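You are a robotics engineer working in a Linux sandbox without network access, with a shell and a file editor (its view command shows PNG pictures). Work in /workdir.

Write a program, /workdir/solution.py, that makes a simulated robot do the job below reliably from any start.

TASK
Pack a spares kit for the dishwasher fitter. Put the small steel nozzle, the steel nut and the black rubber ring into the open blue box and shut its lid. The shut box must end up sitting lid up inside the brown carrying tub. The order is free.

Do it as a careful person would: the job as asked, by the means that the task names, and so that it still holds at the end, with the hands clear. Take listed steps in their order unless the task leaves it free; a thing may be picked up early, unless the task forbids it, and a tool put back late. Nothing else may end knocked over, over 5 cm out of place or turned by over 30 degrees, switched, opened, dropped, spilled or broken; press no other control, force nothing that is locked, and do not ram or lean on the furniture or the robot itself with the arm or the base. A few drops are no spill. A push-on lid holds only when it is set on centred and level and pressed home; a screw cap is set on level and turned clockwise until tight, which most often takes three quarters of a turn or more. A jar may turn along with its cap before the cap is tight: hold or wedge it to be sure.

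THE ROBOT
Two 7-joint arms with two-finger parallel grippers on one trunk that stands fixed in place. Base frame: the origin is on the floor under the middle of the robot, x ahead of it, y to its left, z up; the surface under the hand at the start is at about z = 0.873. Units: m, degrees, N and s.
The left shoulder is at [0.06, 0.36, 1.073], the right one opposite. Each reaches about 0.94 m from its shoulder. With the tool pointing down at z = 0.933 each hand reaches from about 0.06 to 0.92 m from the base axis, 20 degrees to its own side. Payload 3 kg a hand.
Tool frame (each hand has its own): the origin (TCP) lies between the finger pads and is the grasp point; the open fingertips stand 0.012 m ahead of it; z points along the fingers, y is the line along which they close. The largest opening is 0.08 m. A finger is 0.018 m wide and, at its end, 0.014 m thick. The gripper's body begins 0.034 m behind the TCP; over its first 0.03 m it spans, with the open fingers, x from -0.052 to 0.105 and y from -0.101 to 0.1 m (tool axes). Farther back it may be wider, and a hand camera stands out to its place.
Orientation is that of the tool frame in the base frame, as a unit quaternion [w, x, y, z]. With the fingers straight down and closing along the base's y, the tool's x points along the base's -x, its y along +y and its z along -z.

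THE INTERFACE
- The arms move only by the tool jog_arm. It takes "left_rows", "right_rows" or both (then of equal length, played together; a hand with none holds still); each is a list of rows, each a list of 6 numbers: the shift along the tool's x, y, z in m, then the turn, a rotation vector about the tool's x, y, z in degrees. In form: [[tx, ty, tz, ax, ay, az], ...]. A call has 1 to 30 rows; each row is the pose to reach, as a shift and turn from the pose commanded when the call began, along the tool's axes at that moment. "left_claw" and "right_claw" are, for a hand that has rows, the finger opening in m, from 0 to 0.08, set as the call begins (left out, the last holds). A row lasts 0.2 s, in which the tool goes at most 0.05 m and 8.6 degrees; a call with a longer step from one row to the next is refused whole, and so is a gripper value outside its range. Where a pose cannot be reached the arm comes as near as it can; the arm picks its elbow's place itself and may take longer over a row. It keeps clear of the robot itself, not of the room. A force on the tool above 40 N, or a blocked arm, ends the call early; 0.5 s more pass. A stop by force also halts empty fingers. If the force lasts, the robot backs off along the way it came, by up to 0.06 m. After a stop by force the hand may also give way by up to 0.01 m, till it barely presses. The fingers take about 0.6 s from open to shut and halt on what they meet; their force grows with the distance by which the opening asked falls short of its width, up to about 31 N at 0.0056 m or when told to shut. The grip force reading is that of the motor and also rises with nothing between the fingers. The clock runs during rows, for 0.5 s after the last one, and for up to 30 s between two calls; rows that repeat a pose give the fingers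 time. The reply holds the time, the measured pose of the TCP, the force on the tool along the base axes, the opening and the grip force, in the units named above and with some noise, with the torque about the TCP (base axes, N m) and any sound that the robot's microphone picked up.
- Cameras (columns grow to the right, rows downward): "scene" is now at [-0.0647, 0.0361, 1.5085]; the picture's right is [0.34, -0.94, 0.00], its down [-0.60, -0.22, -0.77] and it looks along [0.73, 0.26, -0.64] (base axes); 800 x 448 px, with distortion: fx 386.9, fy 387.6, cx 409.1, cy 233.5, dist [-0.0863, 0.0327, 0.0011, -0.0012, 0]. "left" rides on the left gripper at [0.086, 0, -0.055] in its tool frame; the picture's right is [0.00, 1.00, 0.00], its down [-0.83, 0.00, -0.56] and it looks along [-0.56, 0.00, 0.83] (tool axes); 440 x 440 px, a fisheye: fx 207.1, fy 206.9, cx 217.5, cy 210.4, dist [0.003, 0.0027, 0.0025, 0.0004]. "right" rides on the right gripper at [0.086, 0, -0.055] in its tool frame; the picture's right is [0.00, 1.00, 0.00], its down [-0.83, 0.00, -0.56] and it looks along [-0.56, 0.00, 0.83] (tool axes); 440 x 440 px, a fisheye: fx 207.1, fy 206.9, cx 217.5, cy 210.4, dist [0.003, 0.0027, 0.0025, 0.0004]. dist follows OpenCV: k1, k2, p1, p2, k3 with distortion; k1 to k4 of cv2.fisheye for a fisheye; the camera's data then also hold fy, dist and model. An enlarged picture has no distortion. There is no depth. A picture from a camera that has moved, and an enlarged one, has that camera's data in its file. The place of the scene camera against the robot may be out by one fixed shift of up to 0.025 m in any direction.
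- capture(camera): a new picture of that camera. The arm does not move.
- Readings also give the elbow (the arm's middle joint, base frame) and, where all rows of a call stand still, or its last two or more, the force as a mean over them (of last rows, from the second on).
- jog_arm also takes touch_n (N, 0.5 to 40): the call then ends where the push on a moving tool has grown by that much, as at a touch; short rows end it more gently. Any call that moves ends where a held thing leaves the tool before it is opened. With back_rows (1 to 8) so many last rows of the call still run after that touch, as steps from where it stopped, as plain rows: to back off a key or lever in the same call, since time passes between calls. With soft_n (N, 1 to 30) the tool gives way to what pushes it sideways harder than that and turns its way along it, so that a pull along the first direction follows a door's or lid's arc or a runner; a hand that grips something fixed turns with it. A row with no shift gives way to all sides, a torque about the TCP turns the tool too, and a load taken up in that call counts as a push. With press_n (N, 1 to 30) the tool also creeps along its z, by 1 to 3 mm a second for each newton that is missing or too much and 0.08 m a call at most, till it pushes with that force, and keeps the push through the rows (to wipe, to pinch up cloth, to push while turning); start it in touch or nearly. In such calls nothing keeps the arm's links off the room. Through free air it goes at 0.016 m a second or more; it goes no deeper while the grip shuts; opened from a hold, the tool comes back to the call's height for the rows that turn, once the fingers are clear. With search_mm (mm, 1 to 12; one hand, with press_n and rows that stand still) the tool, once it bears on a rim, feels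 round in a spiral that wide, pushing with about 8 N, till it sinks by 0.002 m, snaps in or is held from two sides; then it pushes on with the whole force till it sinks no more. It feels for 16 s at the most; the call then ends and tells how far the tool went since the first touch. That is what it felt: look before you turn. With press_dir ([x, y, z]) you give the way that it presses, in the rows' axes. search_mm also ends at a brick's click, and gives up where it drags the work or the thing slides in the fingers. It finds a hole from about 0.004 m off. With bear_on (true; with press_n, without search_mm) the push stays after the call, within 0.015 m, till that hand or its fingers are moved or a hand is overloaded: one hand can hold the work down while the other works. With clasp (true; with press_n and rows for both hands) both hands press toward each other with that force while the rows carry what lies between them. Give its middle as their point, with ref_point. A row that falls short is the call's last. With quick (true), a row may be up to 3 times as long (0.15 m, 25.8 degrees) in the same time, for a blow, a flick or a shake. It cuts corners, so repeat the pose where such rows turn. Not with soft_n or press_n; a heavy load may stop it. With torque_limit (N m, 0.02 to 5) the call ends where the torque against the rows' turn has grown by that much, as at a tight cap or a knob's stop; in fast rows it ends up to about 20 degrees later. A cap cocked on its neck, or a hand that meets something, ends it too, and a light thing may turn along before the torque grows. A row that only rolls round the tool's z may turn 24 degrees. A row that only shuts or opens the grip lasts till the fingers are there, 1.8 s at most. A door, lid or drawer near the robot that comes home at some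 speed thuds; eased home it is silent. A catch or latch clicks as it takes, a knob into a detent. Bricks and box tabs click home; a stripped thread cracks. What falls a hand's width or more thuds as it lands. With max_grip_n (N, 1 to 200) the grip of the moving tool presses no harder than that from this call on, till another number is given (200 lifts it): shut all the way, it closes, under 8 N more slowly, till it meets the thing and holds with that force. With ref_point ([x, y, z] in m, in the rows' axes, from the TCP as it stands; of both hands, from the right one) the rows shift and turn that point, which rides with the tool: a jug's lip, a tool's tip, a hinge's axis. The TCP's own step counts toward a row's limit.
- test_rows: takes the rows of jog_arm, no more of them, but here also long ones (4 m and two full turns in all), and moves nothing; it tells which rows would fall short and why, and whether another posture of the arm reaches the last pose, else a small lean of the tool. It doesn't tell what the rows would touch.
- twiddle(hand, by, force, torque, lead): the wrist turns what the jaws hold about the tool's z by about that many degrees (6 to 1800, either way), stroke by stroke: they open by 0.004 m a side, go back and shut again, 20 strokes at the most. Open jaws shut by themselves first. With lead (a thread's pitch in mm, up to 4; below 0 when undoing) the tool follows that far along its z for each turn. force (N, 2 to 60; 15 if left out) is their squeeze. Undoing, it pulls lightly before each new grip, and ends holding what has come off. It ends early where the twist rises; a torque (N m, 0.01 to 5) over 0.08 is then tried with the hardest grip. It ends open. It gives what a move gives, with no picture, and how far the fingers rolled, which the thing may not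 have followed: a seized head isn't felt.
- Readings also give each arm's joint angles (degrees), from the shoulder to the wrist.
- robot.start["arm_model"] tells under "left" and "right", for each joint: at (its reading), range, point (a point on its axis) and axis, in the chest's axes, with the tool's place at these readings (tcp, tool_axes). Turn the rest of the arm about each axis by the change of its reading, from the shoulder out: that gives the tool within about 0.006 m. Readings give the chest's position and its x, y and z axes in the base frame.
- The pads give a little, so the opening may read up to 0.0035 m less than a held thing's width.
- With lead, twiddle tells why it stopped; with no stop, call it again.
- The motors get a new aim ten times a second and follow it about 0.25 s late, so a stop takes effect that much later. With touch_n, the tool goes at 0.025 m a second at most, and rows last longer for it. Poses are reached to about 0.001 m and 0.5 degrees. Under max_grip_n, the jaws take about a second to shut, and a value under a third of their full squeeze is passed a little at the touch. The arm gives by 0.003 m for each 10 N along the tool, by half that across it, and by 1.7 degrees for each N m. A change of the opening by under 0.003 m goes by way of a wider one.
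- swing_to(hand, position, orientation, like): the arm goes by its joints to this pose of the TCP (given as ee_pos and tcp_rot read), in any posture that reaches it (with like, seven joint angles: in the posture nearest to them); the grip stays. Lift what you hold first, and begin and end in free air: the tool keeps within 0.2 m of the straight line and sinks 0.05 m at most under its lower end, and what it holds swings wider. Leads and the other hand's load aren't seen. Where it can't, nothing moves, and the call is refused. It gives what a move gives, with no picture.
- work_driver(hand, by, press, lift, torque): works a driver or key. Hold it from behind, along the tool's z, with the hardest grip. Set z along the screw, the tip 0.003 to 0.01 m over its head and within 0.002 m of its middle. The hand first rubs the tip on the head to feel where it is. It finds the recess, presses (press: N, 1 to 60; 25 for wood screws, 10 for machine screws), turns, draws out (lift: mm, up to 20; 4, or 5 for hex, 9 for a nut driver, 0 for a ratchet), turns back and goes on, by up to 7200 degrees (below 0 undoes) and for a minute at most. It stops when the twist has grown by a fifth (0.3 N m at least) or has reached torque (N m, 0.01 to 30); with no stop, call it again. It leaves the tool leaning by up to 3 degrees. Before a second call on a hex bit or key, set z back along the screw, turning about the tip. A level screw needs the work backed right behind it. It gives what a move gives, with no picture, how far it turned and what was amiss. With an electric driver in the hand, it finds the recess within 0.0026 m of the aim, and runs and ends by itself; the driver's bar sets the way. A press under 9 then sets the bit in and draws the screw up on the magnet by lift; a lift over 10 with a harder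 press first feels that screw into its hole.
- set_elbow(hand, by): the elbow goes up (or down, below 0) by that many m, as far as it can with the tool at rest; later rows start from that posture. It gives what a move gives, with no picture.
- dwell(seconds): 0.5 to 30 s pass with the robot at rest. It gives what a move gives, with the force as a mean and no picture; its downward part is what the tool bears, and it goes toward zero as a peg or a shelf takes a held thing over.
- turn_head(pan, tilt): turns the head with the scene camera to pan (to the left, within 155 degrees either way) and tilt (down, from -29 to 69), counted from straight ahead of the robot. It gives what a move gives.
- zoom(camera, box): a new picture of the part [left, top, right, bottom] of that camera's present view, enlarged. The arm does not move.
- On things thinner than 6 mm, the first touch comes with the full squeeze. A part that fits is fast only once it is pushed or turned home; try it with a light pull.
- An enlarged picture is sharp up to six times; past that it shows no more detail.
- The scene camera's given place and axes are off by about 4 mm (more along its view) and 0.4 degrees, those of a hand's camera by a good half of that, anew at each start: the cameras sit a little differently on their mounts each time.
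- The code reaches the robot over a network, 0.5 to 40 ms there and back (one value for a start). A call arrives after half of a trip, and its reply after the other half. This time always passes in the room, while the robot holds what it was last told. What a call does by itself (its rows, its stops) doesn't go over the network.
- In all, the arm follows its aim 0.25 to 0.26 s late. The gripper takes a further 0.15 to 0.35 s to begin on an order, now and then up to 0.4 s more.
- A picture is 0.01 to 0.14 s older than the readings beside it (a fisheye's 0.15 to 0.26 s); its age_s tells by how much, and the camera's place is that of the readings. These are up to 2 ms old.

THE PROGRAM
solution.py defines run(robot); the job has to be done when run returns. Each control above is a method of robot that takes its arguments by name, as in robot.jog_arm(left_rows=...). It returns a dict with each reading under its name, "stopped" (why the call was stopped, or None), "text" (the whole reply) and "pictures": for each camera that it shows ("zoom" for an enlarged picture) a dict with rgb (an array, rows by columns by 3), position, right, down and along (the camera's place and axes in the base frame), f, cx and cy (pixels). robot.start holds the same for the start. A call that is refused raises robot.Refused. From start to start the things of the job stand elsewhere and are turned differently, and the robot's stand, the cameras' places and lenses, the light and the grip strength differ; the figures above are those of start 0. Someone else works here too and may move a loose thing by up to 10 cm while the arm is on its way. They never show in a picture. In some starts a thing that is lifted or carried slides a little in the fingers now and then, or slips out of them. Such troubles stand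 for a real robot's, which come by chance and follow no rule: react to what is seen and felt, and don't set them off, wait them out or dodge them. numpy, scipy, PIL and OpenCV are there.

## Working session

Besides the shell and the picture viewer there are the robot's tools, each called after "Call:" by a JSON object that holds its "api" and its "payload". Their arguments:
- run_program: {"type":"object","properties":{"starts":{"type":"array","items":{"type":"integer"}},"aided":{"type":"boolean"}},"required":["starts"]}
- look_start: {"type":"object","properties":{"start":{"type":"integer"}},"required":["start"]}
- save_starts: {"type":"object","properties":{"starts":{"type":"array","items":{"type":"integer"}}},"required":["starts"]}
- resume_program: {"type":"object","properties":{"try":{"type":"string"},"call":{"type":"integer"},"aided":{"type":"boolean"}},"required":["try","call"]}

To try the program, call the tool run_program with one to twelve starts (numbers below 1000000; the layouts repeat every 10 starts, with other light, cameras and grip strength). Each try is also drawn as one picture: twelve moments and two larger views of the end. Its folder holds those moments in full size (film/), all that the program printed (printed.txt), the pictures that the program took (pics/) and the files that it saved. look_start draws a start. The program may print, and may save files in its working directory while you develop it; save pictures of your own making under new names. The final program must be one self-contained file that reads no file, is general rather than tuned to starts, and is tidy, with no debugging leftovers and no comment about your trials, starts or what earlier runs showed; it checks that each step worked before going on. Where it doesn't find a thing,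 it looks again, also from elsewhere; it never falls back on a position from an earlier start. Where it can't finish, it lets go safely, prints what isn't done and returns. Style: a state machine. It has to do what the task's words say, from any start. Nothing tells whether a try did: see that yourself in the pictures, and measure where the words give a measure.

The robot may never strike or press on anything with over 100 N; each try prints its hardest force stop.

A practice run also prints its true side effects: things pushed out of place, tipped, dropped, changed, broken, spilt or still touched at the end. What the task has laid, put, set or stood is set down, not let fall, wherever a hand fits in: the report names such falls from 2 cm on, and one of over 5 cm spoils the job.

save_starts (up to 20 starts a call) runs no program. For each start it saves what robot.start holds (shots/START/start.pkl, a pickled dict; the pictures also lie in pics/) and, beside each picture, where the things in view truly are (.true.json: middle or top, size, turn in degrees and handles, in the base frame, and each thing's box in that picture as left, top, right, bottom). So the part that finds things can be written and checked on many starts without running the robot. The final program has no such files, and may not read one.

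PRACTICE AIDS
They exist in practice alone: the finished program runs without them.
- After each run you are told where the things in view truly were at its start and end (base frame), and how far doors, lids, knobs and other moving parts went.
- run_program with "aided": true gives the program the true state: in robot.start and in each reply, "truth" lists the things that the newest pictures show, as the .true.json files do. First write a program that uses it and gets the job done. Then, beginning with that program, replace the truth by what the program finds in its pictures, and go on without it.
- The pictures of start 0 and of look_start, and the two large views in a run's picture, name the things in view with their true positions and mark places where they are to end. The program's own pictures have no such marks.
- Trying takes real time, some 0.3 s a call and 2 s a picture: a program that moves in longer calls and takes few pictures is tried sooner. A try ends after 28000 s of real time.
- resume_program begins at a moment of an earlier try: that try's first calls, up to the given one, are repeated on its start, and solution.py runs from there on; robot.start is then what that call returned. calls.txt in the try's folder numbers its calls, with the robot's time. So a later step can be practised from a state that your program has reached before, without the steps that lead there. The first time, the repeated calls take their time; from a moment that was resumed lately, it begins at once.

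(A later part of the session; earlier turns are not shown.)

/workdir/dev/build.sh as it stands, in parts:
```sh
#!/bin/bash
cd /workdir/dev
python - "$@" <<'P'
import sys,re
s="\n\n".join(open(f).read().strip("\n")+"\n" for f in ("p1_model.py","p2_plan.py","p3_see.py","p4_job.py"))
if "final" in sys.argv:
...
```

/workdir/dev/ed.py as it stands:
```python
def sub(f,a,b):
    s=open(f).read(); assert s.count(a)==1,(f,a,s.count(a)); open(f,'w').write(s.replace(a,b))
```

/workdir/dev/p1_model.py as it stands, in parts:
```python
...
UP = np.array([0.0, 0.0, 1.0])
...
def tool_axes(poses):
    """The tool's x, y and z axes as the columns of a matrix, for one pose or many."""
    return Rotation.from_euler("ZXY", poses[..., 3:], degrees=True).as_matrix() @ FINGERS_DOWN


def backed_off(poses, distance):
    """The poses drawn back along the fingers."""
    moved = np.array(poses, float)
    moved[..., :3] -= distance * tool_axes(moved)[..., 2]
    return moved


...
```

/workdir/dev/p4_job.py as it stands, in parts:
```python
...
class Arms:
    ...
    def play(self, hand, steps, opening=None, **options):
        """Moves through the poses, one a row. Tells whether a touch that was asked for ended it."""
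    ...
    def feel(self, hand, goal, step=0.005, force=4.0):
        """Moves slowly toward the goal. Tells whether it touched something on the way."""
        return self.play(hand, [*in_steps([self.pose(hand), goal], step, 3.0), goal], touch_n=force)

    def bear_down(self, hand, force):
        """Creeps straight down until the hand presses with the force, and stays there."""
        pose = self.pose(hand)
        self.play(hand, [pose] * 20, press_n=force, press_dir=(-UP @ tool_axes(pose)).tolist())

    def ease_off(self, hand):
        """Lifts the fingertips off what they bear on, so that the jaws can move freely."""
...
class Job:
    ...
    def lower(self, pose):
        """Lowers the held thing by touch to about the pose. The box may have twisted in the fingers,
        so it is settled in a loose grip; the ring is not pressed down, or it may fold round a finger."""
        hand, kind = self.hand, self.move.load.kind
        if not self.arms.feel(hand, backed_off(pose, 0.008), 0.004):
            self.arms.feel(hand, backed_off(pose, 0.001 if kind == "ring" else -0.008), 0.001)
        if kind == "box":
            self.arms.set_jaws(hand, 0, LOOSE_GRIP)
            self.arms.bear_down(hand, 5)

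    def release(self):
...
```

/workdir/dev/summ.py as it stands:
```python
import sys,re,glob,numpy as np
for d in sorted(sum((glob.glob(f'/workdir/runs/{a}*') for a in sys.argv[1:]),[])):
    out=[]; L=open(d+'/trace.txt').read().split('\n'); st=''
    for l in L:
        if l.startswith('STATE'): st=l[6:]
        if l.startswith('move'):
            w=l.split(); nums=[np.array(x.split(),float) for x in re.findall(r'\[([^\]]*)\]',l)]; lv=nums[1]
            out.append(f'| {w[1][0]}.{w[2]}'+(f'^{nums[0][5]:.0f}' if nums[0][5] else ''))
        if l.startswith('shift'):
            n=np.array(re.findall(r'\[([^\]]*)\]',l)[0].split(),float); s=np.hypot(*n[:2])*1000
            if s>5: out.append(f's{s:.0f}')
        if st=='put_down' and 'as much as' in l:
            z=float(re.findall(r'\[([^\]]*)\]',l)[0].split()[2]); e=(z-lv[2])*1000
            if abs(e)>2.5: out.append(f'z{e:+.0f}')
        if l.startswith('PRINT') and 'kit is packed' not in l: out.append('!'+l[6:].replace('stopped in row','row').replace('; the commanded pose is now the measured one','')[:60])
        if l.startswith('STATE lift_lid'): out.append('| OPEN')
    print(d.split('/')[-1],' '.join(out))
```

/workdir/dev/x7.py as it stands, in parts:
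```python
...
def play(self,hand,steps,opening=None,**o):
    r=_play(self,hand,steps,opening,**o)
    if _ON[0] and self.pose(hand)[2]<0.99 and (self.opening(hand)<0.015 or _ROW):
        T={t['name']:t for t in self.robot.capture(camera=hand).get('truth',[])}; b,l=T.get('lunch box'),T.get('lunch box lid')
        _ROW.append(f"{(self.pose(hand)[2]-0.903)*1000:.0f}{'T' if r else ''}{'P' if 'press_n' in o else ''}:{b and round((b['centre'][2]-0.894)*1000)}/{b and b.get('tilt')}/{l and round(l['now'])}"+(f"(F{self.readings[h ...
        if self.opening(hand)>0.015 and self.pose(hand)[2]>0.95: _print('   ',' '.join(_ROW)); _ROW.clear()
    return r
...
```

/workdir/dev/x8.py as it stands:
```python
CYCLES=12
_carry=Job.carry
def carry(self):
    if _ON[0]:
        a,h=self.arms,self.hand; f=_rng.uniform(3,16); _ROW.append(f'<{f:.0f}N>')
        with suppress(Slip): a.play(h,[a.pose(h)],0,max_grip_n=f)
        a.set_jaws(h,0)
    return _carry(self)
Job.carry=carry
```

Call:
{"api": "run_program", "payload": {"starts": [60,26], "aided": true}}

```text
start 60: the program ran to its end; ended at 1281 s after 707 calls; force stops 0; side effects: none; picture: runs/041_start60/film.png
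truly, at the start (base frame, m): rinse nozzle middle [0.512, 0.023, 0.885], turned 102.0 degrees; lunch box middle [0.647, -0.067, 0.894], turned 114.0 degrees; wash arm nut middle [0.416, -0.21, 0.881], turned -173.0 degrees; drain seal middle [0.445, -0.27, 0.876], turned 76.0 degrees; clearing tub middle [0.65, 0.35, 0.938], turned -86.0 degrees; lunch box lid middle [0.545, -0.112, 0.983], turned to 105.0 degrees (shut 0.0, open 105.0)
truly, at the end (base frame, m): rinse nozzle middle [0.58, 0.299, 0.894], turned 139.0 degrees; lunch box middle [0.65, 0.351, 0.899], turned -176.0 degrees; wash arm nut middle [0.613, 0.301, 0.895], turned -138.0 degrees; drain seal middle [0.615, 0.331, 0.885], turned 80.0 degrees; clearing tub middle [0.65, 0.351, 0.938], turned -86.0 degrees; lunch box lid middle [0.649, 0.354, 0.945], turned to -0.0 degrees (shut 0.0, open 105.0)
truly, parts that move: lunch box lid turns from 0 (shut) to 105 (open) degrees: 105 at the start, -0 to 105 on the way, -0 at the end
8:29/18/105 57:44/18/105 59:45/18/105 58:44/18/105 30T:18/17/105 31:19/18/105 24P:15/14/105(F-0.5) 24:15/14/105 53:42/15/105 58:47/15/105 24T:15/13/105 25:15/14/105 17P:11/9/105(F-0.5) 16:0/0/105 74:0/0/105
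CYCLE 3 right [-0.023, -0.066, 0.0, 12.0]
    -0:0/0/105 58:59/0/105 <12N> 58:49/9/105 58:58/1/105 58:58/0/105 58:58/0/105 8:8/1/105 1T:1/0/105 1:1/0/105 1P:0/0/105(F0.7) -0:0/0/105 57:0/0/105
CYCLE 4 right [-0.023, -0.066, 0.0, -12.0]
    0:1/0/105 57:57/1/105 <9N> 57:39/16/105 57:56/2/105 58:57/1/105 58:57/1/105 8:6/1/105 3T:1/1/105 3:1/1/105 2P:0/0/105(F3.3) 2:0/0/105 58:0/0/105
CYCLE 5 right [-0.069, -0.066, 0.0, 0.0]
279 put_down: the thing didn't come to stand at the height of its place
    -1:0/0/105 60:61/0/105 <3N> 61:31/21/105 60:45/14/105 59:44/14/105 59:44/15/105 39T:24/14/105 40:24/14/105 25P:15/9/105(F-0.6) 25:15/9/105 54:44/9/105 59:50/8/105 22T:13/7/105 23:13/7/105 7P:4/2/105(F-0.4) 7:0/0/105 67:0/0/105
CYCLE 6 left [0.0, -0.066, -180.0, 12.0]
    -1:1/0/105 58:59/0/105 <4N> 59:28/28/105 58:56/2/105 58:55/2/105 58:55/2/105 8:5/2/105 6T:3/2/105 6:2/1/105 4P:0/0/105(F1.5) 4:0/0/105 61:0/0/105
CYCLE 7 right [-0.046, -0.066, 0.0, -12.0]
    -0:0/0/105 58:59/1/105 <9N> 58:36/18/105 59:55/5/105 58:54/5/105 58:54/5/105 11T:8/4/105 12:7/4/105 2P:0/0/105(F2.0) 2:0/0/105 58:0/0/105
CYCLE 8 right [-0.069, -0.066, -180.0, 0.0]
377 put_down: the thing didn't come to stand at the height of its place
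    0:0/0/105 59:59/1/105 <4N> 59:29/20/105 59:44/13/105 59:44/12/105 60:45/13/105 37T:22/13/105 37:22/12/105 23P:13/8/105(F-0.2) 23:14/8/105 52:42/8/105 59:49/8/105 22T:13/7/105 22:13/7/105 7P:4/2/105(F-0.7) 7:0/0/105 66:0/0/105
CYCLE 9 left [0.102, 0.005, -270.0, 12.0]
    -0:1/0/105 58:59/1/105 <13N> 58:57/1/105 58:59/1/105 58:59/1/105 57:58/1/105 8:9/1/105 1T:2/1/105 1:2/1/105 0P:0/0/105(F0.2) -1:0/0/105 57:0/0/105
CYCLE 10 right [-0.046, -0.066, -180.0, 0.0]
    -1:0/0/105 60:61/0/105 <15N> 60:58/3/105 60:61/1/105 59:60/1/105 59:60/1/105 7:8/0/105 -1T:1/0/105 -0:1/0/105 -1P:0/0/105(F2.7) -1:0/0/105 57:0/0/105
CYCLE 11 left [-0.023, -0.066, -180.0, 0.0]
    0:1/0/105 59:60/0/105 <9N> 60:37/20/105 59:57/3/105 60:57/3/105 59:56/3/105 8:6/3/105 6T:4/2/105 6:3/2/105 2P:0/0/105(F3.2) 2:0/0/105 60:0/0/105
CYCLE 12 right [-0.023, -0.066, 0.0, 0.0]
    -1:0/0/105 60:62/0/105 <14N> 60:59/1/105 60:62/1/105 58:59/1/105 60:60/1/105 8:9/0/105 -0T:1/0/105 0:1/0/105 -0P:0/0/105(F-0.4) -2:0/0/105 58:0/0/105
544 The kit is packed, shut and in the tub.
cpu 205 pics 127

start 26: the program ran to its end; ended at 983 s after 584 calls; force stops 0; side effects: none; picture: runs/041_start26/film.png
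truly, at the start (base frame, m): rinse nozzle middle [0.574, -0.425, 0.885], turned 12.0 degrees; lunch box middle [0.685, -0.26, 0.894], turned 84.0 degrees; wash arm nut middle [0.441, -0.189, 0.881], turned 0.0 degrees; drain seal middle [0.807, -0.416, 0.876], turned -78.0 degrees; clearing tub middle [0.655, 0.159, 0.938], turned 86.0 degrees; lunch box lid middle [0.574, -0.248, 0.983], turned to 105.0 degrees (shut 0.0, open 105.0)
truly, at the end (base frame, m): rinse nozzle middle [0.736, 0.191, 0.894], turned 133.0 degrees; lunch box middle [0.651, 0.163, 0.899], turned -4.0 degrees; wash arm nut middle [0.647, 0.207, 0.89], turned -70.0 degrees; drain seal middle [0.72, 0.153, 0.885], turned -38.0 degrees; clearing tub middle [0.655, 0.164, 0.938], turned 86.0 degrees; lunch box lid middle [0.651, 0.161, 0.945], turned to -0.0 degrees (shut 0.0, open 105.0)
truly, parts that move: lunch box lid turns from 0 (shut) to 105 (open) degrees: 105 at the start, -0 to 105 on the way, -0 at the end
:58/0/105 <9N> 58:37/14/105 58:48/8/105 58:48/8/105 58:48/8/105 10:6/3/105 1T:1/0/105 2:1/0/105 1P:0/0/105(F2.7) 1:0/0/105 59:0/0/105
CYCLE 2 right [-0.046, -0.066, 0.0, 12.0]
    0:1/0/105 58:59/0/105 <12N> 57:51/6/105 58:59/1/105 58:58/1/105 57:57/1/105 9:9/1/105 0T:1/0/105 1:1/0/105 0P:0/0/105(F2.5) 0:0/0/105 56:0/0/105
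CYCLE 3 right [0.023, -0.066, -0.0, 12.0]
    1:0/0/105 58:58/0/105 <10N> 58:44/12/105 58:56/1/105 58:56/2/105 58:56/1/105 8:6/1/105 3T:2/1/105 4:2/1/105 2P:0/0/105(F1.8) 2:0/0/105 58:0/0/105
CYCLE 4 right [-0.069, -0.066, -0.0, 12.0]
    -0:0/0/105 58:58/1/105 <6N> 59:30/20/105 58:44/12/105 58:45/11/105 58:44/12/105 27T:18/9/105 28:16/9/105 12P:8/4/105(F-1.1) 12:0/0/105 70:0/0/105
CYCLE 5 right [0.046, -0.066, 0.0, -12.0]
    -1:0/0/105 59:61/1/105 <14N> 59:59/1/105 59:60/1/105 58:59/1/105 58:60/0/105 7:8/1/105 -1T:1/0/105 -0:1/0/105 -1P:0/0/105(F4.0) -1:0/0/105 57:0/0/105
CYCLE 6 right [0.023, -0.066, 0.0, 12.0]
    1:0/0/105 58:58/0/105 <15N> 58:57/1/105 58:58/0/105 57:57/0/105 57:57/0/105 8:8/0/105 1T:1/0/105 1:1/0/105 1P:0/0/105(F2.7) 1:0/0/105 57:0/0/105
CYCLE 7 right [0.069, -0.066, -0.0, -12.0]
    1:1/0/105 57:37/11/105 <9N> 57:28/17/103 57:34/13/105 57:37/12/105 60:40/11/105 14T:8/4/88 15:8/4/86 1P:1/0/77(F-1.1) 1:0/0/77 59:0/0/77
244 inspect: the box or its lid is not where it should be
CYCLE 8 right [0.0, -0.066, 0.0, -12.0]
    1:0/0/100 57:57/0/105 <11N> 57:43/13/105 57:57/1/105 58:57/0/105 59:57/0/105 7:6/0/103 2T:1/0/99 2:1/0/98 2P:0/0/99(F1.9) 2:0/0/99 58:0/0/99
CYCLE 9 right [-0.102, 0.005, 90.0, -12.0]
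    -1:1/0/98 59:61/1/105 <8N> 59:41/11/105 59:61/2/105 58:59/2/105 57:58/2/105 7:9/2/98 1T:3/2/96 1:2/1/96 -1P:1/0/99(F3.1) -0:0/0/98 56:0/0/98
CYCLE 10 right [-0.069, -0.066, 0.0, -12.0]
    -0:0/0/101 58:59/0/105 <9N> 59:43/12/105 59:54/5/105 58:53/5/105 58:52/5/105 8:6/3/99 1T:1/0/100 1:1/0/100 0P:0/0/100(F0.0) -1:0/0/101 57:0/0/101
CYCLE 11 right [-0.102, -0.034, -90.0, 12.0]
350 put_down: the thing didn't come to stand at the height of its place
    -0:1/0/100 59:59/1/105 <4N> 59:30/19/90 58:47/18/105 58:48/18/104 58:48/18/103 30T:19/17/89 31:19/18/88 22P:14/13/94(F1.0) 22:14/13/95 50:42/13/105 57:48/13/105 22T:15/13/97 22:14/13/96 14P:9/8/102(F1.8) 14:0/0/105 71:0/0/105
CYCLE 12 right [-0.102, -0.034, 90.0, -12.0]
    -1:1/0/105 59:60/0/105 <4N> 59:30/17/105 60:56/9/105 58:53/9/105 57:53/9/105 14T:10/8/105 14:9/8/105 9P:6/5/105(F1.4) 9:0/0/105 67:0/0/105
438 The kit is packed, shut and in the tub.
cpu 139 pics 92
```

```bash
cd /workdir/dev; cat > /tmp/e.py <<'E'
import sys; sys.path.insert(0,'/workdir/dev')
from ed import sub
sub('p4_job.py','''            self.arms.bear_down(hand, 5)
''','''            self.arms.feel(hand, backed_off(pose, -0.002), 0.0015, 14)
''')
sub('p4_job.py','''    def bear_down(self, hand, force):
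        """Creeps straight down until the hand presses with the force, and stays there."""
        pose = self.pose(hand)
        self.play(hand, [pose] * 20, press_n=force, press_dir=(-UP @ tool_axes(pose)).tolist())

''','')
E
python /tmp/e.py; sed -i "s/ if 'press_n' in o else ''))/ if o.get('touch_n',0)>10 else ''))/" x7.py; sed -i 's/uniform(3,16)/uniform(3,9)/; s/CYCLES=12/CYCLES=10/' x8.py; ./build.sh x7.py x8.py
```

```text
(no output)
```

Call:
{"api": "run_program", "payload": {"starts": [22,26], "aided": true}}

```text
start 22: the program ran to its end; ended at 981 s after 538 calls; force stops 0; side effects: none; picture: runs/042_start22/film.png
truly, at the start (base frame, m): rinse nozzle middle [0.47, 0.05, 0.885], turned -171.0 degrees; lunch box middle [0.718, -0.005, 0.894], turned -68.0 degrees; wash arm nut middle [0.538, -0.097, 0.881], turned 72.0 degrees; drain seal middle [0.632, -0.299, 0.876], turned 143.0 degrees; clearing tub middle [0.666, 0.424, 0.938], turned -74.0 degrees; lunch box lid middle [0.821, 0.037, 0.983], turned to 105.0 degrees (shut 0.0, open 105.0)
truly, at the end (base frame, m): lunch box middle [0.751, -0.001, 0.894], turned -61.0 degrees; clearing tub middle [0.666, 0.424, 0.938], turned -74.0 degrees; lunch box lid middle [0.749, -0.002, 0.94], turned to -0.0 degrees (shut 0.0, open 105.0)
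truly, parts that move: lunch box lid turns from 0 (shut) to 105 (open) degrees: 105 at the start, -0 to 105 on the way, -0 at the end
CYCLE 1 left [0.069, -0.066, -360.0, 0.0]
    0:1/0/105 59:59/0/105 <5N> 60:30/18/105 59:41/17/105 59:41/17/105 60:40/17/105 44T:27/15/105 45:26/15/105 -1:0/0/105(F5.1) -1:0/0/105 56:0/0/105
CYCLE 2 left [0.023, -0.066, -360.0, 12.0]
    -1:1/0/105 59:60/0/105 <5N> 59:34/23/105 58:56/2/61 58:55/2/61 58:55/2/61 8:5/2/61 6T:3/2/61 6:3/2/61 3:0/0/61(F5.6) 3:0/0/61 56:0/0/65
141 inspect: the box or its lid is not where it should be
170 inspect: a part that was set down is not to be seen in the box
CYCLE 3 right [0.069, -0.066, -180.0, 12.0]
    0:1/0/105 56:39/10/105 <6N> 57:29/17/105 57:33/20/105 59:35/20/105 58:33/20/105 57T:33/20/105 57:32/20/105 1:0/0/105(F5.3) 1:0/0/105 57:0/0/105
CYCLE 4 right [0.023, -0.066, -180.0, 0.0]
    0:0/0/105 59:60/1/105 <5N> 59:30/26/105 59:55/5/61 59:55/5/61 59:55/5/61 11T:7/4/61 12:7/4/60 2:0/0/61(F6.5) 2:0/0/61 57:0/0/66
285 inspect: the box or its lid is not where it should be
314 inspect: the left hand fell short of its goal
CYCLE 5 right [0.102, -0.015, -270.0, 0.0]
    0:1/0/105 59:59/0/105 <6N> 60:30/17/105 59:56/8/105 59:56/8/105 59:57/8/105 12T:9/8/105 13:9/8/105 2:0/0/105(F4.8) 2:0/0/105 57:0/0/105
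CYCLE 6 right [0.023, -0.066, -180.0, -12.0]
    -1:0/0/105 58:59/0/105 <3N> 59:28/28/105 58:54/4/61 58:54/4/61 58:54/4/61 8T:5/3/61 9:5/3/60 3:0/0/61(F8.6) 3:0/0/61 56:0/0/64
421 inspect: the box or its lid is not where it should be
437 lift_lid: no free way was found to open the lid
453 lift_lid: no free way was found to open the lid
469 lift_lid: no free way was found to open the lid
471 The nozzle was set down in the box, but couldn't be made out there afterwards.
471 Not done: the box is not in the tub; the lid is not pressed shut.
cpu 234 pics 174

start 26: the program ran to its end; ended at 739 s after 460 calls; force stops 0; side effects: none; picture: runs/042_start26/film.png
truly, at the start (base frame, m): rinse nozzle middle [0.574, -0.425, 0.885], turned 12.0 degrees; lunch box middle [0.685, -0.26, 0.894], turned 84.0 degrees; wash arm nut middle [0.441, -0.189, 0.881], turned 0.0 degrees; drain seal middle [0.807, -0.416, 0.876], turned -78.0 degrees; clearing tub middle [0.655, 0.159, 0.938], turned 86.0 degrees; lunch box lid middle [0.574, -0.248, 0.983], turned to 105.0 degrees (shut 0.0, open 105.0)
truly, at the end (base frame, m): rinse nozzle middle [0.611, 0.209, 0.894], turned 23.0 degrees; lunch box middle [0.653, 0.158, 0.899], turned -3.0 degrees; wash arm nut middle [0.585, 0.206, 0.89], turned -62.0 degrees; drain seal middle [0.711, 0.182, 0.885], turned -36.0 degrees; clearing tub middle [0.655, 0.159, 0.938], turned 86.0 degrees; lunch box lid middle [0.653, 0.156, 0.945], turned to -0.0 degrees (shut 0.0, open 105.0)
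truly, parts that move: lunch box lid turns from 0 (shut) to 105 (open) degrees: 105 at the start, -0 to 105 on the way, -0 at the end
CYCLE 1 right [0.0, -0.066, -0.0, -12.0]
    1:0/0/105 57:57/0/105 <6N> 57:28/25/105 57:42/10/105 59:44/10/105 58:43/10/105 8:3/2/105 6T:1/1/105 6:1/0/105 4:0/0/105(F7.7) 4:0/0/105 57:0/0/105
CYCLE 2 right [0.023, -0.066, 0.0, -12.0]
    -1:0/0/105 58:60/0/105 <7N> 58:31/24/105 58:55/4/105 58:54/4/105 58:54/5/105 9:7/3/105 2T:1/0/105 2:1/0/105 2:0/0/105(F6.3) 2:0/0/105 55:0/0/105
CYCLE 3 right [-0.046, -0.066, -0.0, 0.0]
    -0:0/0/105 59:61/1/105 <6N> 59:29/26/105 59:50/8/105 60:50/8/105 59:48/9/105 14T:9/4/105 16:7/4/105 3:0/0/105(F6.3) 3:0/0/105 57:0/0/105
CYCLE 4 right [-0.046, -0.066, 0.0, 12.0]
    -0:0/0/105 57:59/1/105 <4N> 58:29/23/105 58:51/7/105 59:53/6/105 58:51/7/105 9:5/3/105 2T:1/0/105 3:1/0/105 2:0/0/105(F5.2) 2:0/0/105 54:0/0/105
CYCLE 5 right [-0.069, -0.066, 0.0, 0.0]
    1:1/0/105 58:59/1/105 <4N> 58:28/22/105 58:45/10/105 60:47/10/105 60:47/10/105 13T:8/3/105 13:6/3/105 2:0/0/105(F4.8) 2:0/0/105 58:0/0/105
CYCLE 6 right [0.023, -0.066, 0.0, 12.0]
    -1:0/0/105 58:59/0/105 <9N> 57:41/15/105 58:57/2/105 58:56/2/105 58:57/2/105 8:7/2/105 2T:2/1/105 2:2/1/105 1:0/0/105(F3.3) 1:0/0/105 56:0/0/105
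CYCLE 7 right [0.069, -0.066, -0.0, 12.0]
    -0:1/0/105 59:60/0/105 <4N> 60:30/22/105 59:44/14/105 58:42/14/105 58:42/14/105 37T:22/13/105 38:22/13/105 1:0/0/105(F4.6) 1:0/0/105 55:0/0/105
CYCLE 8 right [0.0, -0.066, -0.0, 12.0]
    0:0/0/105 58:59/0/105 <7N> 57:31/23/105 59:56/1/105 58:55/1/105 58:55/1/105 8:6/1/105 4T:2/1/105 4:1/0/105 3:0/0/105(F6.1) 3:0/0/105 56:0/0/105
CYCLE 9 right [0.069, -0.066, 0.0, 12.0]
    0:0/0/105 59:59/0/105 <5N> 59:29/22/105 58:43/13/105 58:43/13/105 58:43/14/105 36T:22/12/105 37:22/13/105 1:0/0/105(F3.6) 2:0/0/105 57:0/0/105
CYCLE 10 right [-0.023, -0.066, 0.0, 0.0]
    -0:0/0/105 59:60/1/105 <3N> 60:28/29/105 59:51/4/105 59:51/4/105 59:51/4/105 9:3/2/105 4T:1/0/105 4:1/0/105 4:0/0/105(F9.0) 4:0/0/105 58:0/0/105
344 The kit is packed, shut and in the tub.
cpu 81 pics 66
```

```bash
cd /workdir; python dev/summ.py 042_start22; grep -v "zoom\|^tile\|capture" runs/042_start22/trace.txt | cut -c1-220 | awk '$1+0>=278 && $1+0<=318 {p=1} $1+0>318 {p=0} p'; echo ...; grep -v "zoom\|capture" runs/042_start22/trace.txt | cut -c1-250 | awk '$1+0>=415 && $1+0<=437 {p=1} $1+0>437 {p=0} p'; grep -m2 foot runs/042_start22/trace.txt | cut -c1-200
```

```text
042_start22 | r.ring | r.nut | l.nozzle | l.box s7 z+44 | l.box^12 s8 z+6 !inspect: the box or its lid is not where it should be | OPEN !inspect: a part that was set down is not to be seen in the b | r.box^12 z+57 | r.box z+11 !inspect: the box or its lid is not where it should be | OPEN !inspect: the left hand fell short of its goal | r.box s7 z+12 | r.box^-12 z+8 !inspect: the box or its lid is not where it should be | OPEN !lift_lid: no free way was found to open the lid | OPEN !lift_lid: no free way was found to open the lid | OPEN !lift_lid: no free way was found to open the lid !The nozzle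 was set down in the box, but couldn't be made out !Not done: the box is not in the tub; the lid is not pressed 
   278 565.300 r [0.678 -0.064 0.962 117.7 -8.7 0.127] F [-0.3, -0.1, -2.7] w 0.003 30.100  
   279 568.700 r [0.685 -0.060 0.914 117.1 -8.4 -0.723] F [0.1, 0.2, -2.7] w 0.003 29.500 stopped in row 14 (right hand): the force on the tool changed by as much as was asked; the commanded 
   280 570.200 r [0.685 -0.060 0.915 116.9 -8.7 -1.173] F [0.0, -0.3, -2.0] w 0.003 6.900  
   281 573.000 r [0.686 -0.059 0.905 117.6 -8.6 0.179] F [-1.4, -1.5, 6.5] w 0.003 5.900  
   282 575.500 r [0.686 -0.060 0.905 117.6 -8.4 0.140] F [-0.3, 0.4, -0.4] w 0.030 0.100  
   283 577.000 r [0.679 -0.063 0.960 117.6 -8.4 0.140] F [0.1, -1.0, -0.4] w 0.030 0.000  
STATE inspect
   284 580.800 r [0.680 0.012 1.170 90.0 0.243 0.081] F [0.6, -0.1, 0.3] w 0.030 0.000  {'heard': 'click'}
box 0.450 [0.777 -0.014 0.873 407.3] 105.000 0.366 [0.765 -0.002 0.873 417.8] 85.000 0.128 [0.743 0.015 0.873 473.8] 75.000 0.115 [0.740 0.013 0.873 476.5] 65.000 0.022 [0.734 -0.009 0.873 297.6] 0.000
PRINT inspect: the box or its lid is not where it should be
STATE recover
   286 584.800 r [0.680 0.012 1.170 90.0 0.243 0.081] F [0.6, 0.0, 0.8] w 0.030 0.100  
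STATE survey
   287 589.200 r [0.289 -0.521 1.270 0.000 -0.229 0.000] F [-0.1, 0.2, 0.1] w 0.030 0.100  
   288 set_elbow 
   289 592.500 l [0.560 0.360 1.240 0.000 0.115 -0.115] F [-0.1, 0.1, -0.5] w 0.030 0.000  
   291 595.100 l [0.600 0.080 1.242 0.000 -0.115 0.229] F [-0.4, 0.0, 0.5] w 0.030 0.100  
   293 598.900 l [0.289 0.520 1.268 -0.115 0.000 0.000] F [0.7, 0.3, 0.3] w 0.030 0.100  
   294 set_elbow 
   295 602.800 r [0.481 -0.160 1.240 -0.115 0.000 -0.229] F [0.7, 0.1, 0.2] w 0.030 0.000  
   297 605.400 r [0.600 -0.420 1.240 0.000 0.115 -0.115] F [-0.9, -0.5, 0.1] w 0.030 0.100  
tub 0.029 [0.664 0.429 0.873 105.8]
box 0.194 [0.748 -0.003 0.873 104.9] 105.000 0.231 [0.743 -0.002 0.873 118.7] 85.000 0.253 [0.742 -0.001 0.873 125.4] 75.000 0.262 [0.741 -0.001 0.873 123.9] 65.000 0.034 [0.732 -0.009 0.873 298.6] 0.000
   299 621.200 r [0.740 -0.275 1.238 0.000 0.115 0.000] F [-0.2, 0.8, -0.3] w 0.030 0.000  
STATE choose
STATE lift_lid
   302 625.800 r [0.290 -0.520 1.274 0.000 0.000 0.229] F [-0.7, 0.7, -0.7] w 0.030 0.100  
   303 set_elbow 
   304 632.200 l [0.621 -0.069 1.100 -151.2 0.010 24.2] F [0.4, 1.0, -0.9] w 0.080 0.100  
   305 637.700 l [0.622 -0.069 0.984 -151.7 0.019 24.2] F [-0.2, -0.8, 0.5] w 0.080 0.100  
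box 0.035 [0.728 -0.010 0.873 297.9] 0.000
   307 641.400 l [0.638 -0.059 0.930 -151.7 -0.205 23.7] F [-1.0, 0.0, 0.5] w 0.080 0.100  
   308 645.100 l [0.663 -0.044 0.930 -152.1 0.243 24.0] F [-0.9, -1.7, 0.5] w 0.080 0.000  
   309 647.600 l [0.663 -0.044 0.930 -152.1 0.243 24.0] F [-0.2, 0.5, -0.3] w 0.070 10.700  
   310 654.100 l [0.805 0.031 1.069 -152.1 0.134 24.0] F [-0.4, -0.6, 5.8] w 0.070 10.200  
   311 655.000 l [0.819 0.038 1.068 -152.1 0.221 24.3] F [2.4, -2.0, 13.5] w 0.070 9.700  
   312 657.200 l [0.819 0.038 1.068 -152.1 0.112 24.4] F [-0.8, 1.2, 0.6] w 0.079 0.100  
   313 658.700 l [0.798 0.027 1.114 -152.1 -0.007 23.9] F [-0.1, 1.0, -0.5] w 0.079 0.000  
STATE inspect
   314 660.000 l [0.767 0.019 1.128 -136.9 -0.035 18.1] F [-0.4, -0.3, -0.5] w 0.079 0.100  {'left hand out of reach, approached as far as the arm can': 'row 3 (row 3: the arm is stretched; short by 0.006 m and 3.0 degre
PRINT inspect: the left hand fell short of its goal
STATE recover
   315 662.300 l [0.767 0.018 1.127 -136.9 -0.035 18.1] F [-0.7, 1.0, 0.3] w 0.030 0.000  
STATE survey
   316 667.200 l [0.560 0.361 1.240 0.115 0.114 -0.115] F [-0.4, 0.2, -0.4] w 0.030 0.100  
   318 669.800 l [0.599 0.080 1.241 0.115 0.115 -0.000] F [0.0, 0.0, -0.2] w 0.030 0.100  
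...
   415 849.000 r [0.702 -0.055 0.911 118.8 -8.9 -12.5] F [-0.6, 0.3, -3.8] w 0.003 34.800 stopped in row 15 (right hand): the force on the tool changed by as much as was asked; the commanded 
   416 850.600 r [0.702 -0.055 0.912 118.7 -8.8 -12.5] F [1.1, 0.5, -1.8] w 0.003 8.300  
   417 852.900 r [0.703 -0.052 0.906 118.7 -8.8 -12.3] F [-1.2, 0.1, 8.6] w 0.003 7.900  
   418 855.200 r [0.704 -0.053 0.906 118.7 -8.7 -12.2] F [0.1, -0.6, 0.1] w 0.030 0.000  
   419 856.800 r [0.702 -0.067 0.959 118.7 -8.7 -12.2] F [-0.5, -1.0, 0.3] w 0.030 0.100  
STATE inspect
   420 860.600 r [0.681 0.011 1.169 90.0 0.162 0.162] F [0.5, -0.4, 0.0] w 0.030 0.100  {'heard': 'click'}
box 0.395 [0.795 -0.001 0.873 412.9] 105.000 0.337 [0.776 0.005 0.873 420.1] 85.000 0.112 [0.759 0.023 0.873 476.5] 75.000 0.093 [0.755 0.022 0.873 479.6] 65.000 0.015 [0.752 -0.002 0.873 298.8] 0.000
PRINT inspect: the box or its lid is not where it should be
STATE recover
   422 863.900 r [0.681 0.010 1.169 90.0 0.162 0.162] F [0.5, 0.6, -0.2] w 0.030 0.000  
STATE survey
   423 868.300 r [0.289 -0.520 1.271 0.114 -0.115 -0.229] F [0.1, -0.2, -0.1] w 0.030 0.100  
   424 set_elbow 
   425 872.100 l [0.560 0.359 1.240 -0.229 0.229 0.000] F [-0.7, -0.8, -0.4] w 0.030 0.100  
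   427 874.600 l [0.600 0.080 1.241 -0.115 -0.229 -0.000] F [0.4, 0.7, 0.3] w 0.030 0.100  
   429 878.400 l [0.290 0.519 1.269 0.344 -0.115 -0.114] F [0.7, 0.4, 0.0] w 0.030 0.000  
   430 set_elbow 
   431 882.300 r [0.481 -0.161 1.240 -0.115 0.115 0.000] F [-0.3, 0.1, 0.4] w 0.030 0.100  
   433 884.900 r [0.599 -0.419 1.239 0.000 -0.115 0.115] F [-0.4, -0.7, 0.6] w 0.030 0.000  
tub 0.030 [0.664 0.427 0.873 105.5]
box 0.199 [0.768 0.005 0.873 107.7] 105.000 0.239 [0.760 0.002 0.873 121.1] 85.000 0.260 [0.759 0.008 0.873 129.8] 75.000 0.270 [0.759 0.005 0.873 125.5] 65.000 0.036 [0.750 -0.001 0.873 299.5] 0.000
   435 899.500 r [0.742 -0.275 1.240 0.115 -0.114 0.115] F [-0.1, -0.2, 0.2] w 0.030 0.000  
tile [0.764 -0.220 0.873] foot 0.706 [0.774 -0.230] nut~ 0.293 [0.780 -0.228] nozzle~ 0.293 [0.780 -0.228]
STATE choose
STATE lift_lid
PRINT lift_lid: no free way was found to open the lid
STATE recover
tile [0.702 -0.200 0.873] ring 0.770 [0.632 -0.299] nut 0.572 [0.631 -0.297] foot 0.648 [0.773 -0.228]
tile [0.822 -0.140 0.873] foot 0.661 [0.773 -0.228]
```

View /workdir/runs/042_start22/film.png

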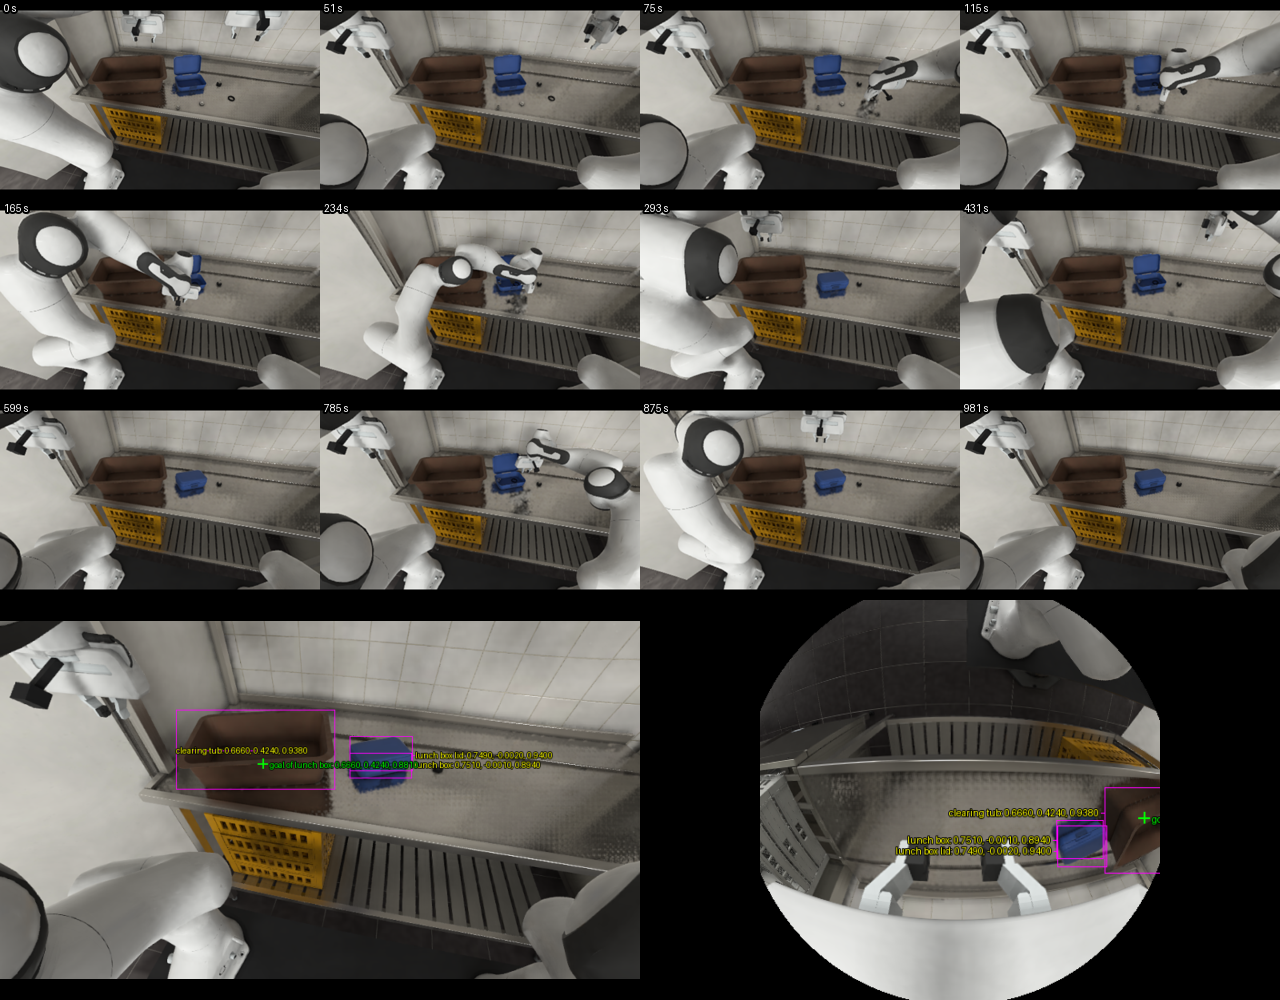

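```bash
cd /workdir; ls; ls dev; cat dev/build.sh; wc -l dev/p*.py
```

```text
dev
pics
runs
shots
solution.py
start0
arms0.py
build.sh
crop.py
data.py
dbg.py
e1.py
e2.py
e3.py
e4.py
e5.py
ed.py
f_a.py
f_b.py
lib0.py
logpics.py
mont.py
p1_model.py
p1_model_aided.py
p2_plan.py
p2_plan_aided.py
p3_see.py
p4_job.py
p4_job0.py
p4_job1.py
proj0.py
solution_v1_debug.py
summ.py
t_a.py
t_blob.py
t_blob2.py
t_blob3.py
t_d1.py
t_d2.py
t_d3.py
t_drop.py
t_f1.py
t_fall.py
t_l.py
t_l2.py
t_lid.py
t_lip.py
t_mc.py
t_model.py
t_plan.py
t_r50.py
t_ring.py
t_room.py
t_see0.py
t_see1.py
t_see2.py
t_see3.py
t_see4.py
t_see5.py
t_see6.py
t_see7.py
t_see8.py
t_st.py
t_tub2.py
t_tub3.py
t_tubcheck.py
util.py
v1
v2a
v3a
x1.py
x2.py
x3.py
x4.py
x5.py
x6.py
x7.py
x8.py
x_common.py
x_ring.py
#!/bin/bash
cd /workdir/dev
python - "$@" <<'P'
import sys,re
s="\n\n".join(open(f).read().strip("\n")+"\n" for f in ("p1_model.py","p2_plan.py","p3_see.py","p4_job.py"))
if "final" in sys.argv:
    s=re.sub(r"^ *DEBUG\(.*\n","",s,flags=re.M)
else:
    s+=open("dbg.py").read()
    for f in sys.argv[1:]: s+="\n"+open(f).read()
open("/workdir/solution.py","w").write(s)
compile(s,"solution.py","exec")
P
   314 dev/p1_model.py
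   255 dev/p1_model_aided.py
   451 dev/p2_plan.py
   374 dev/p2_plan_aided.py
   288 dev/p3_see.py
   595 dev/p4_job.py
   145 dev/p4_job0.py
    89 dev/p4_job1.py
    13 dev/proj0.py
  2524 total
```

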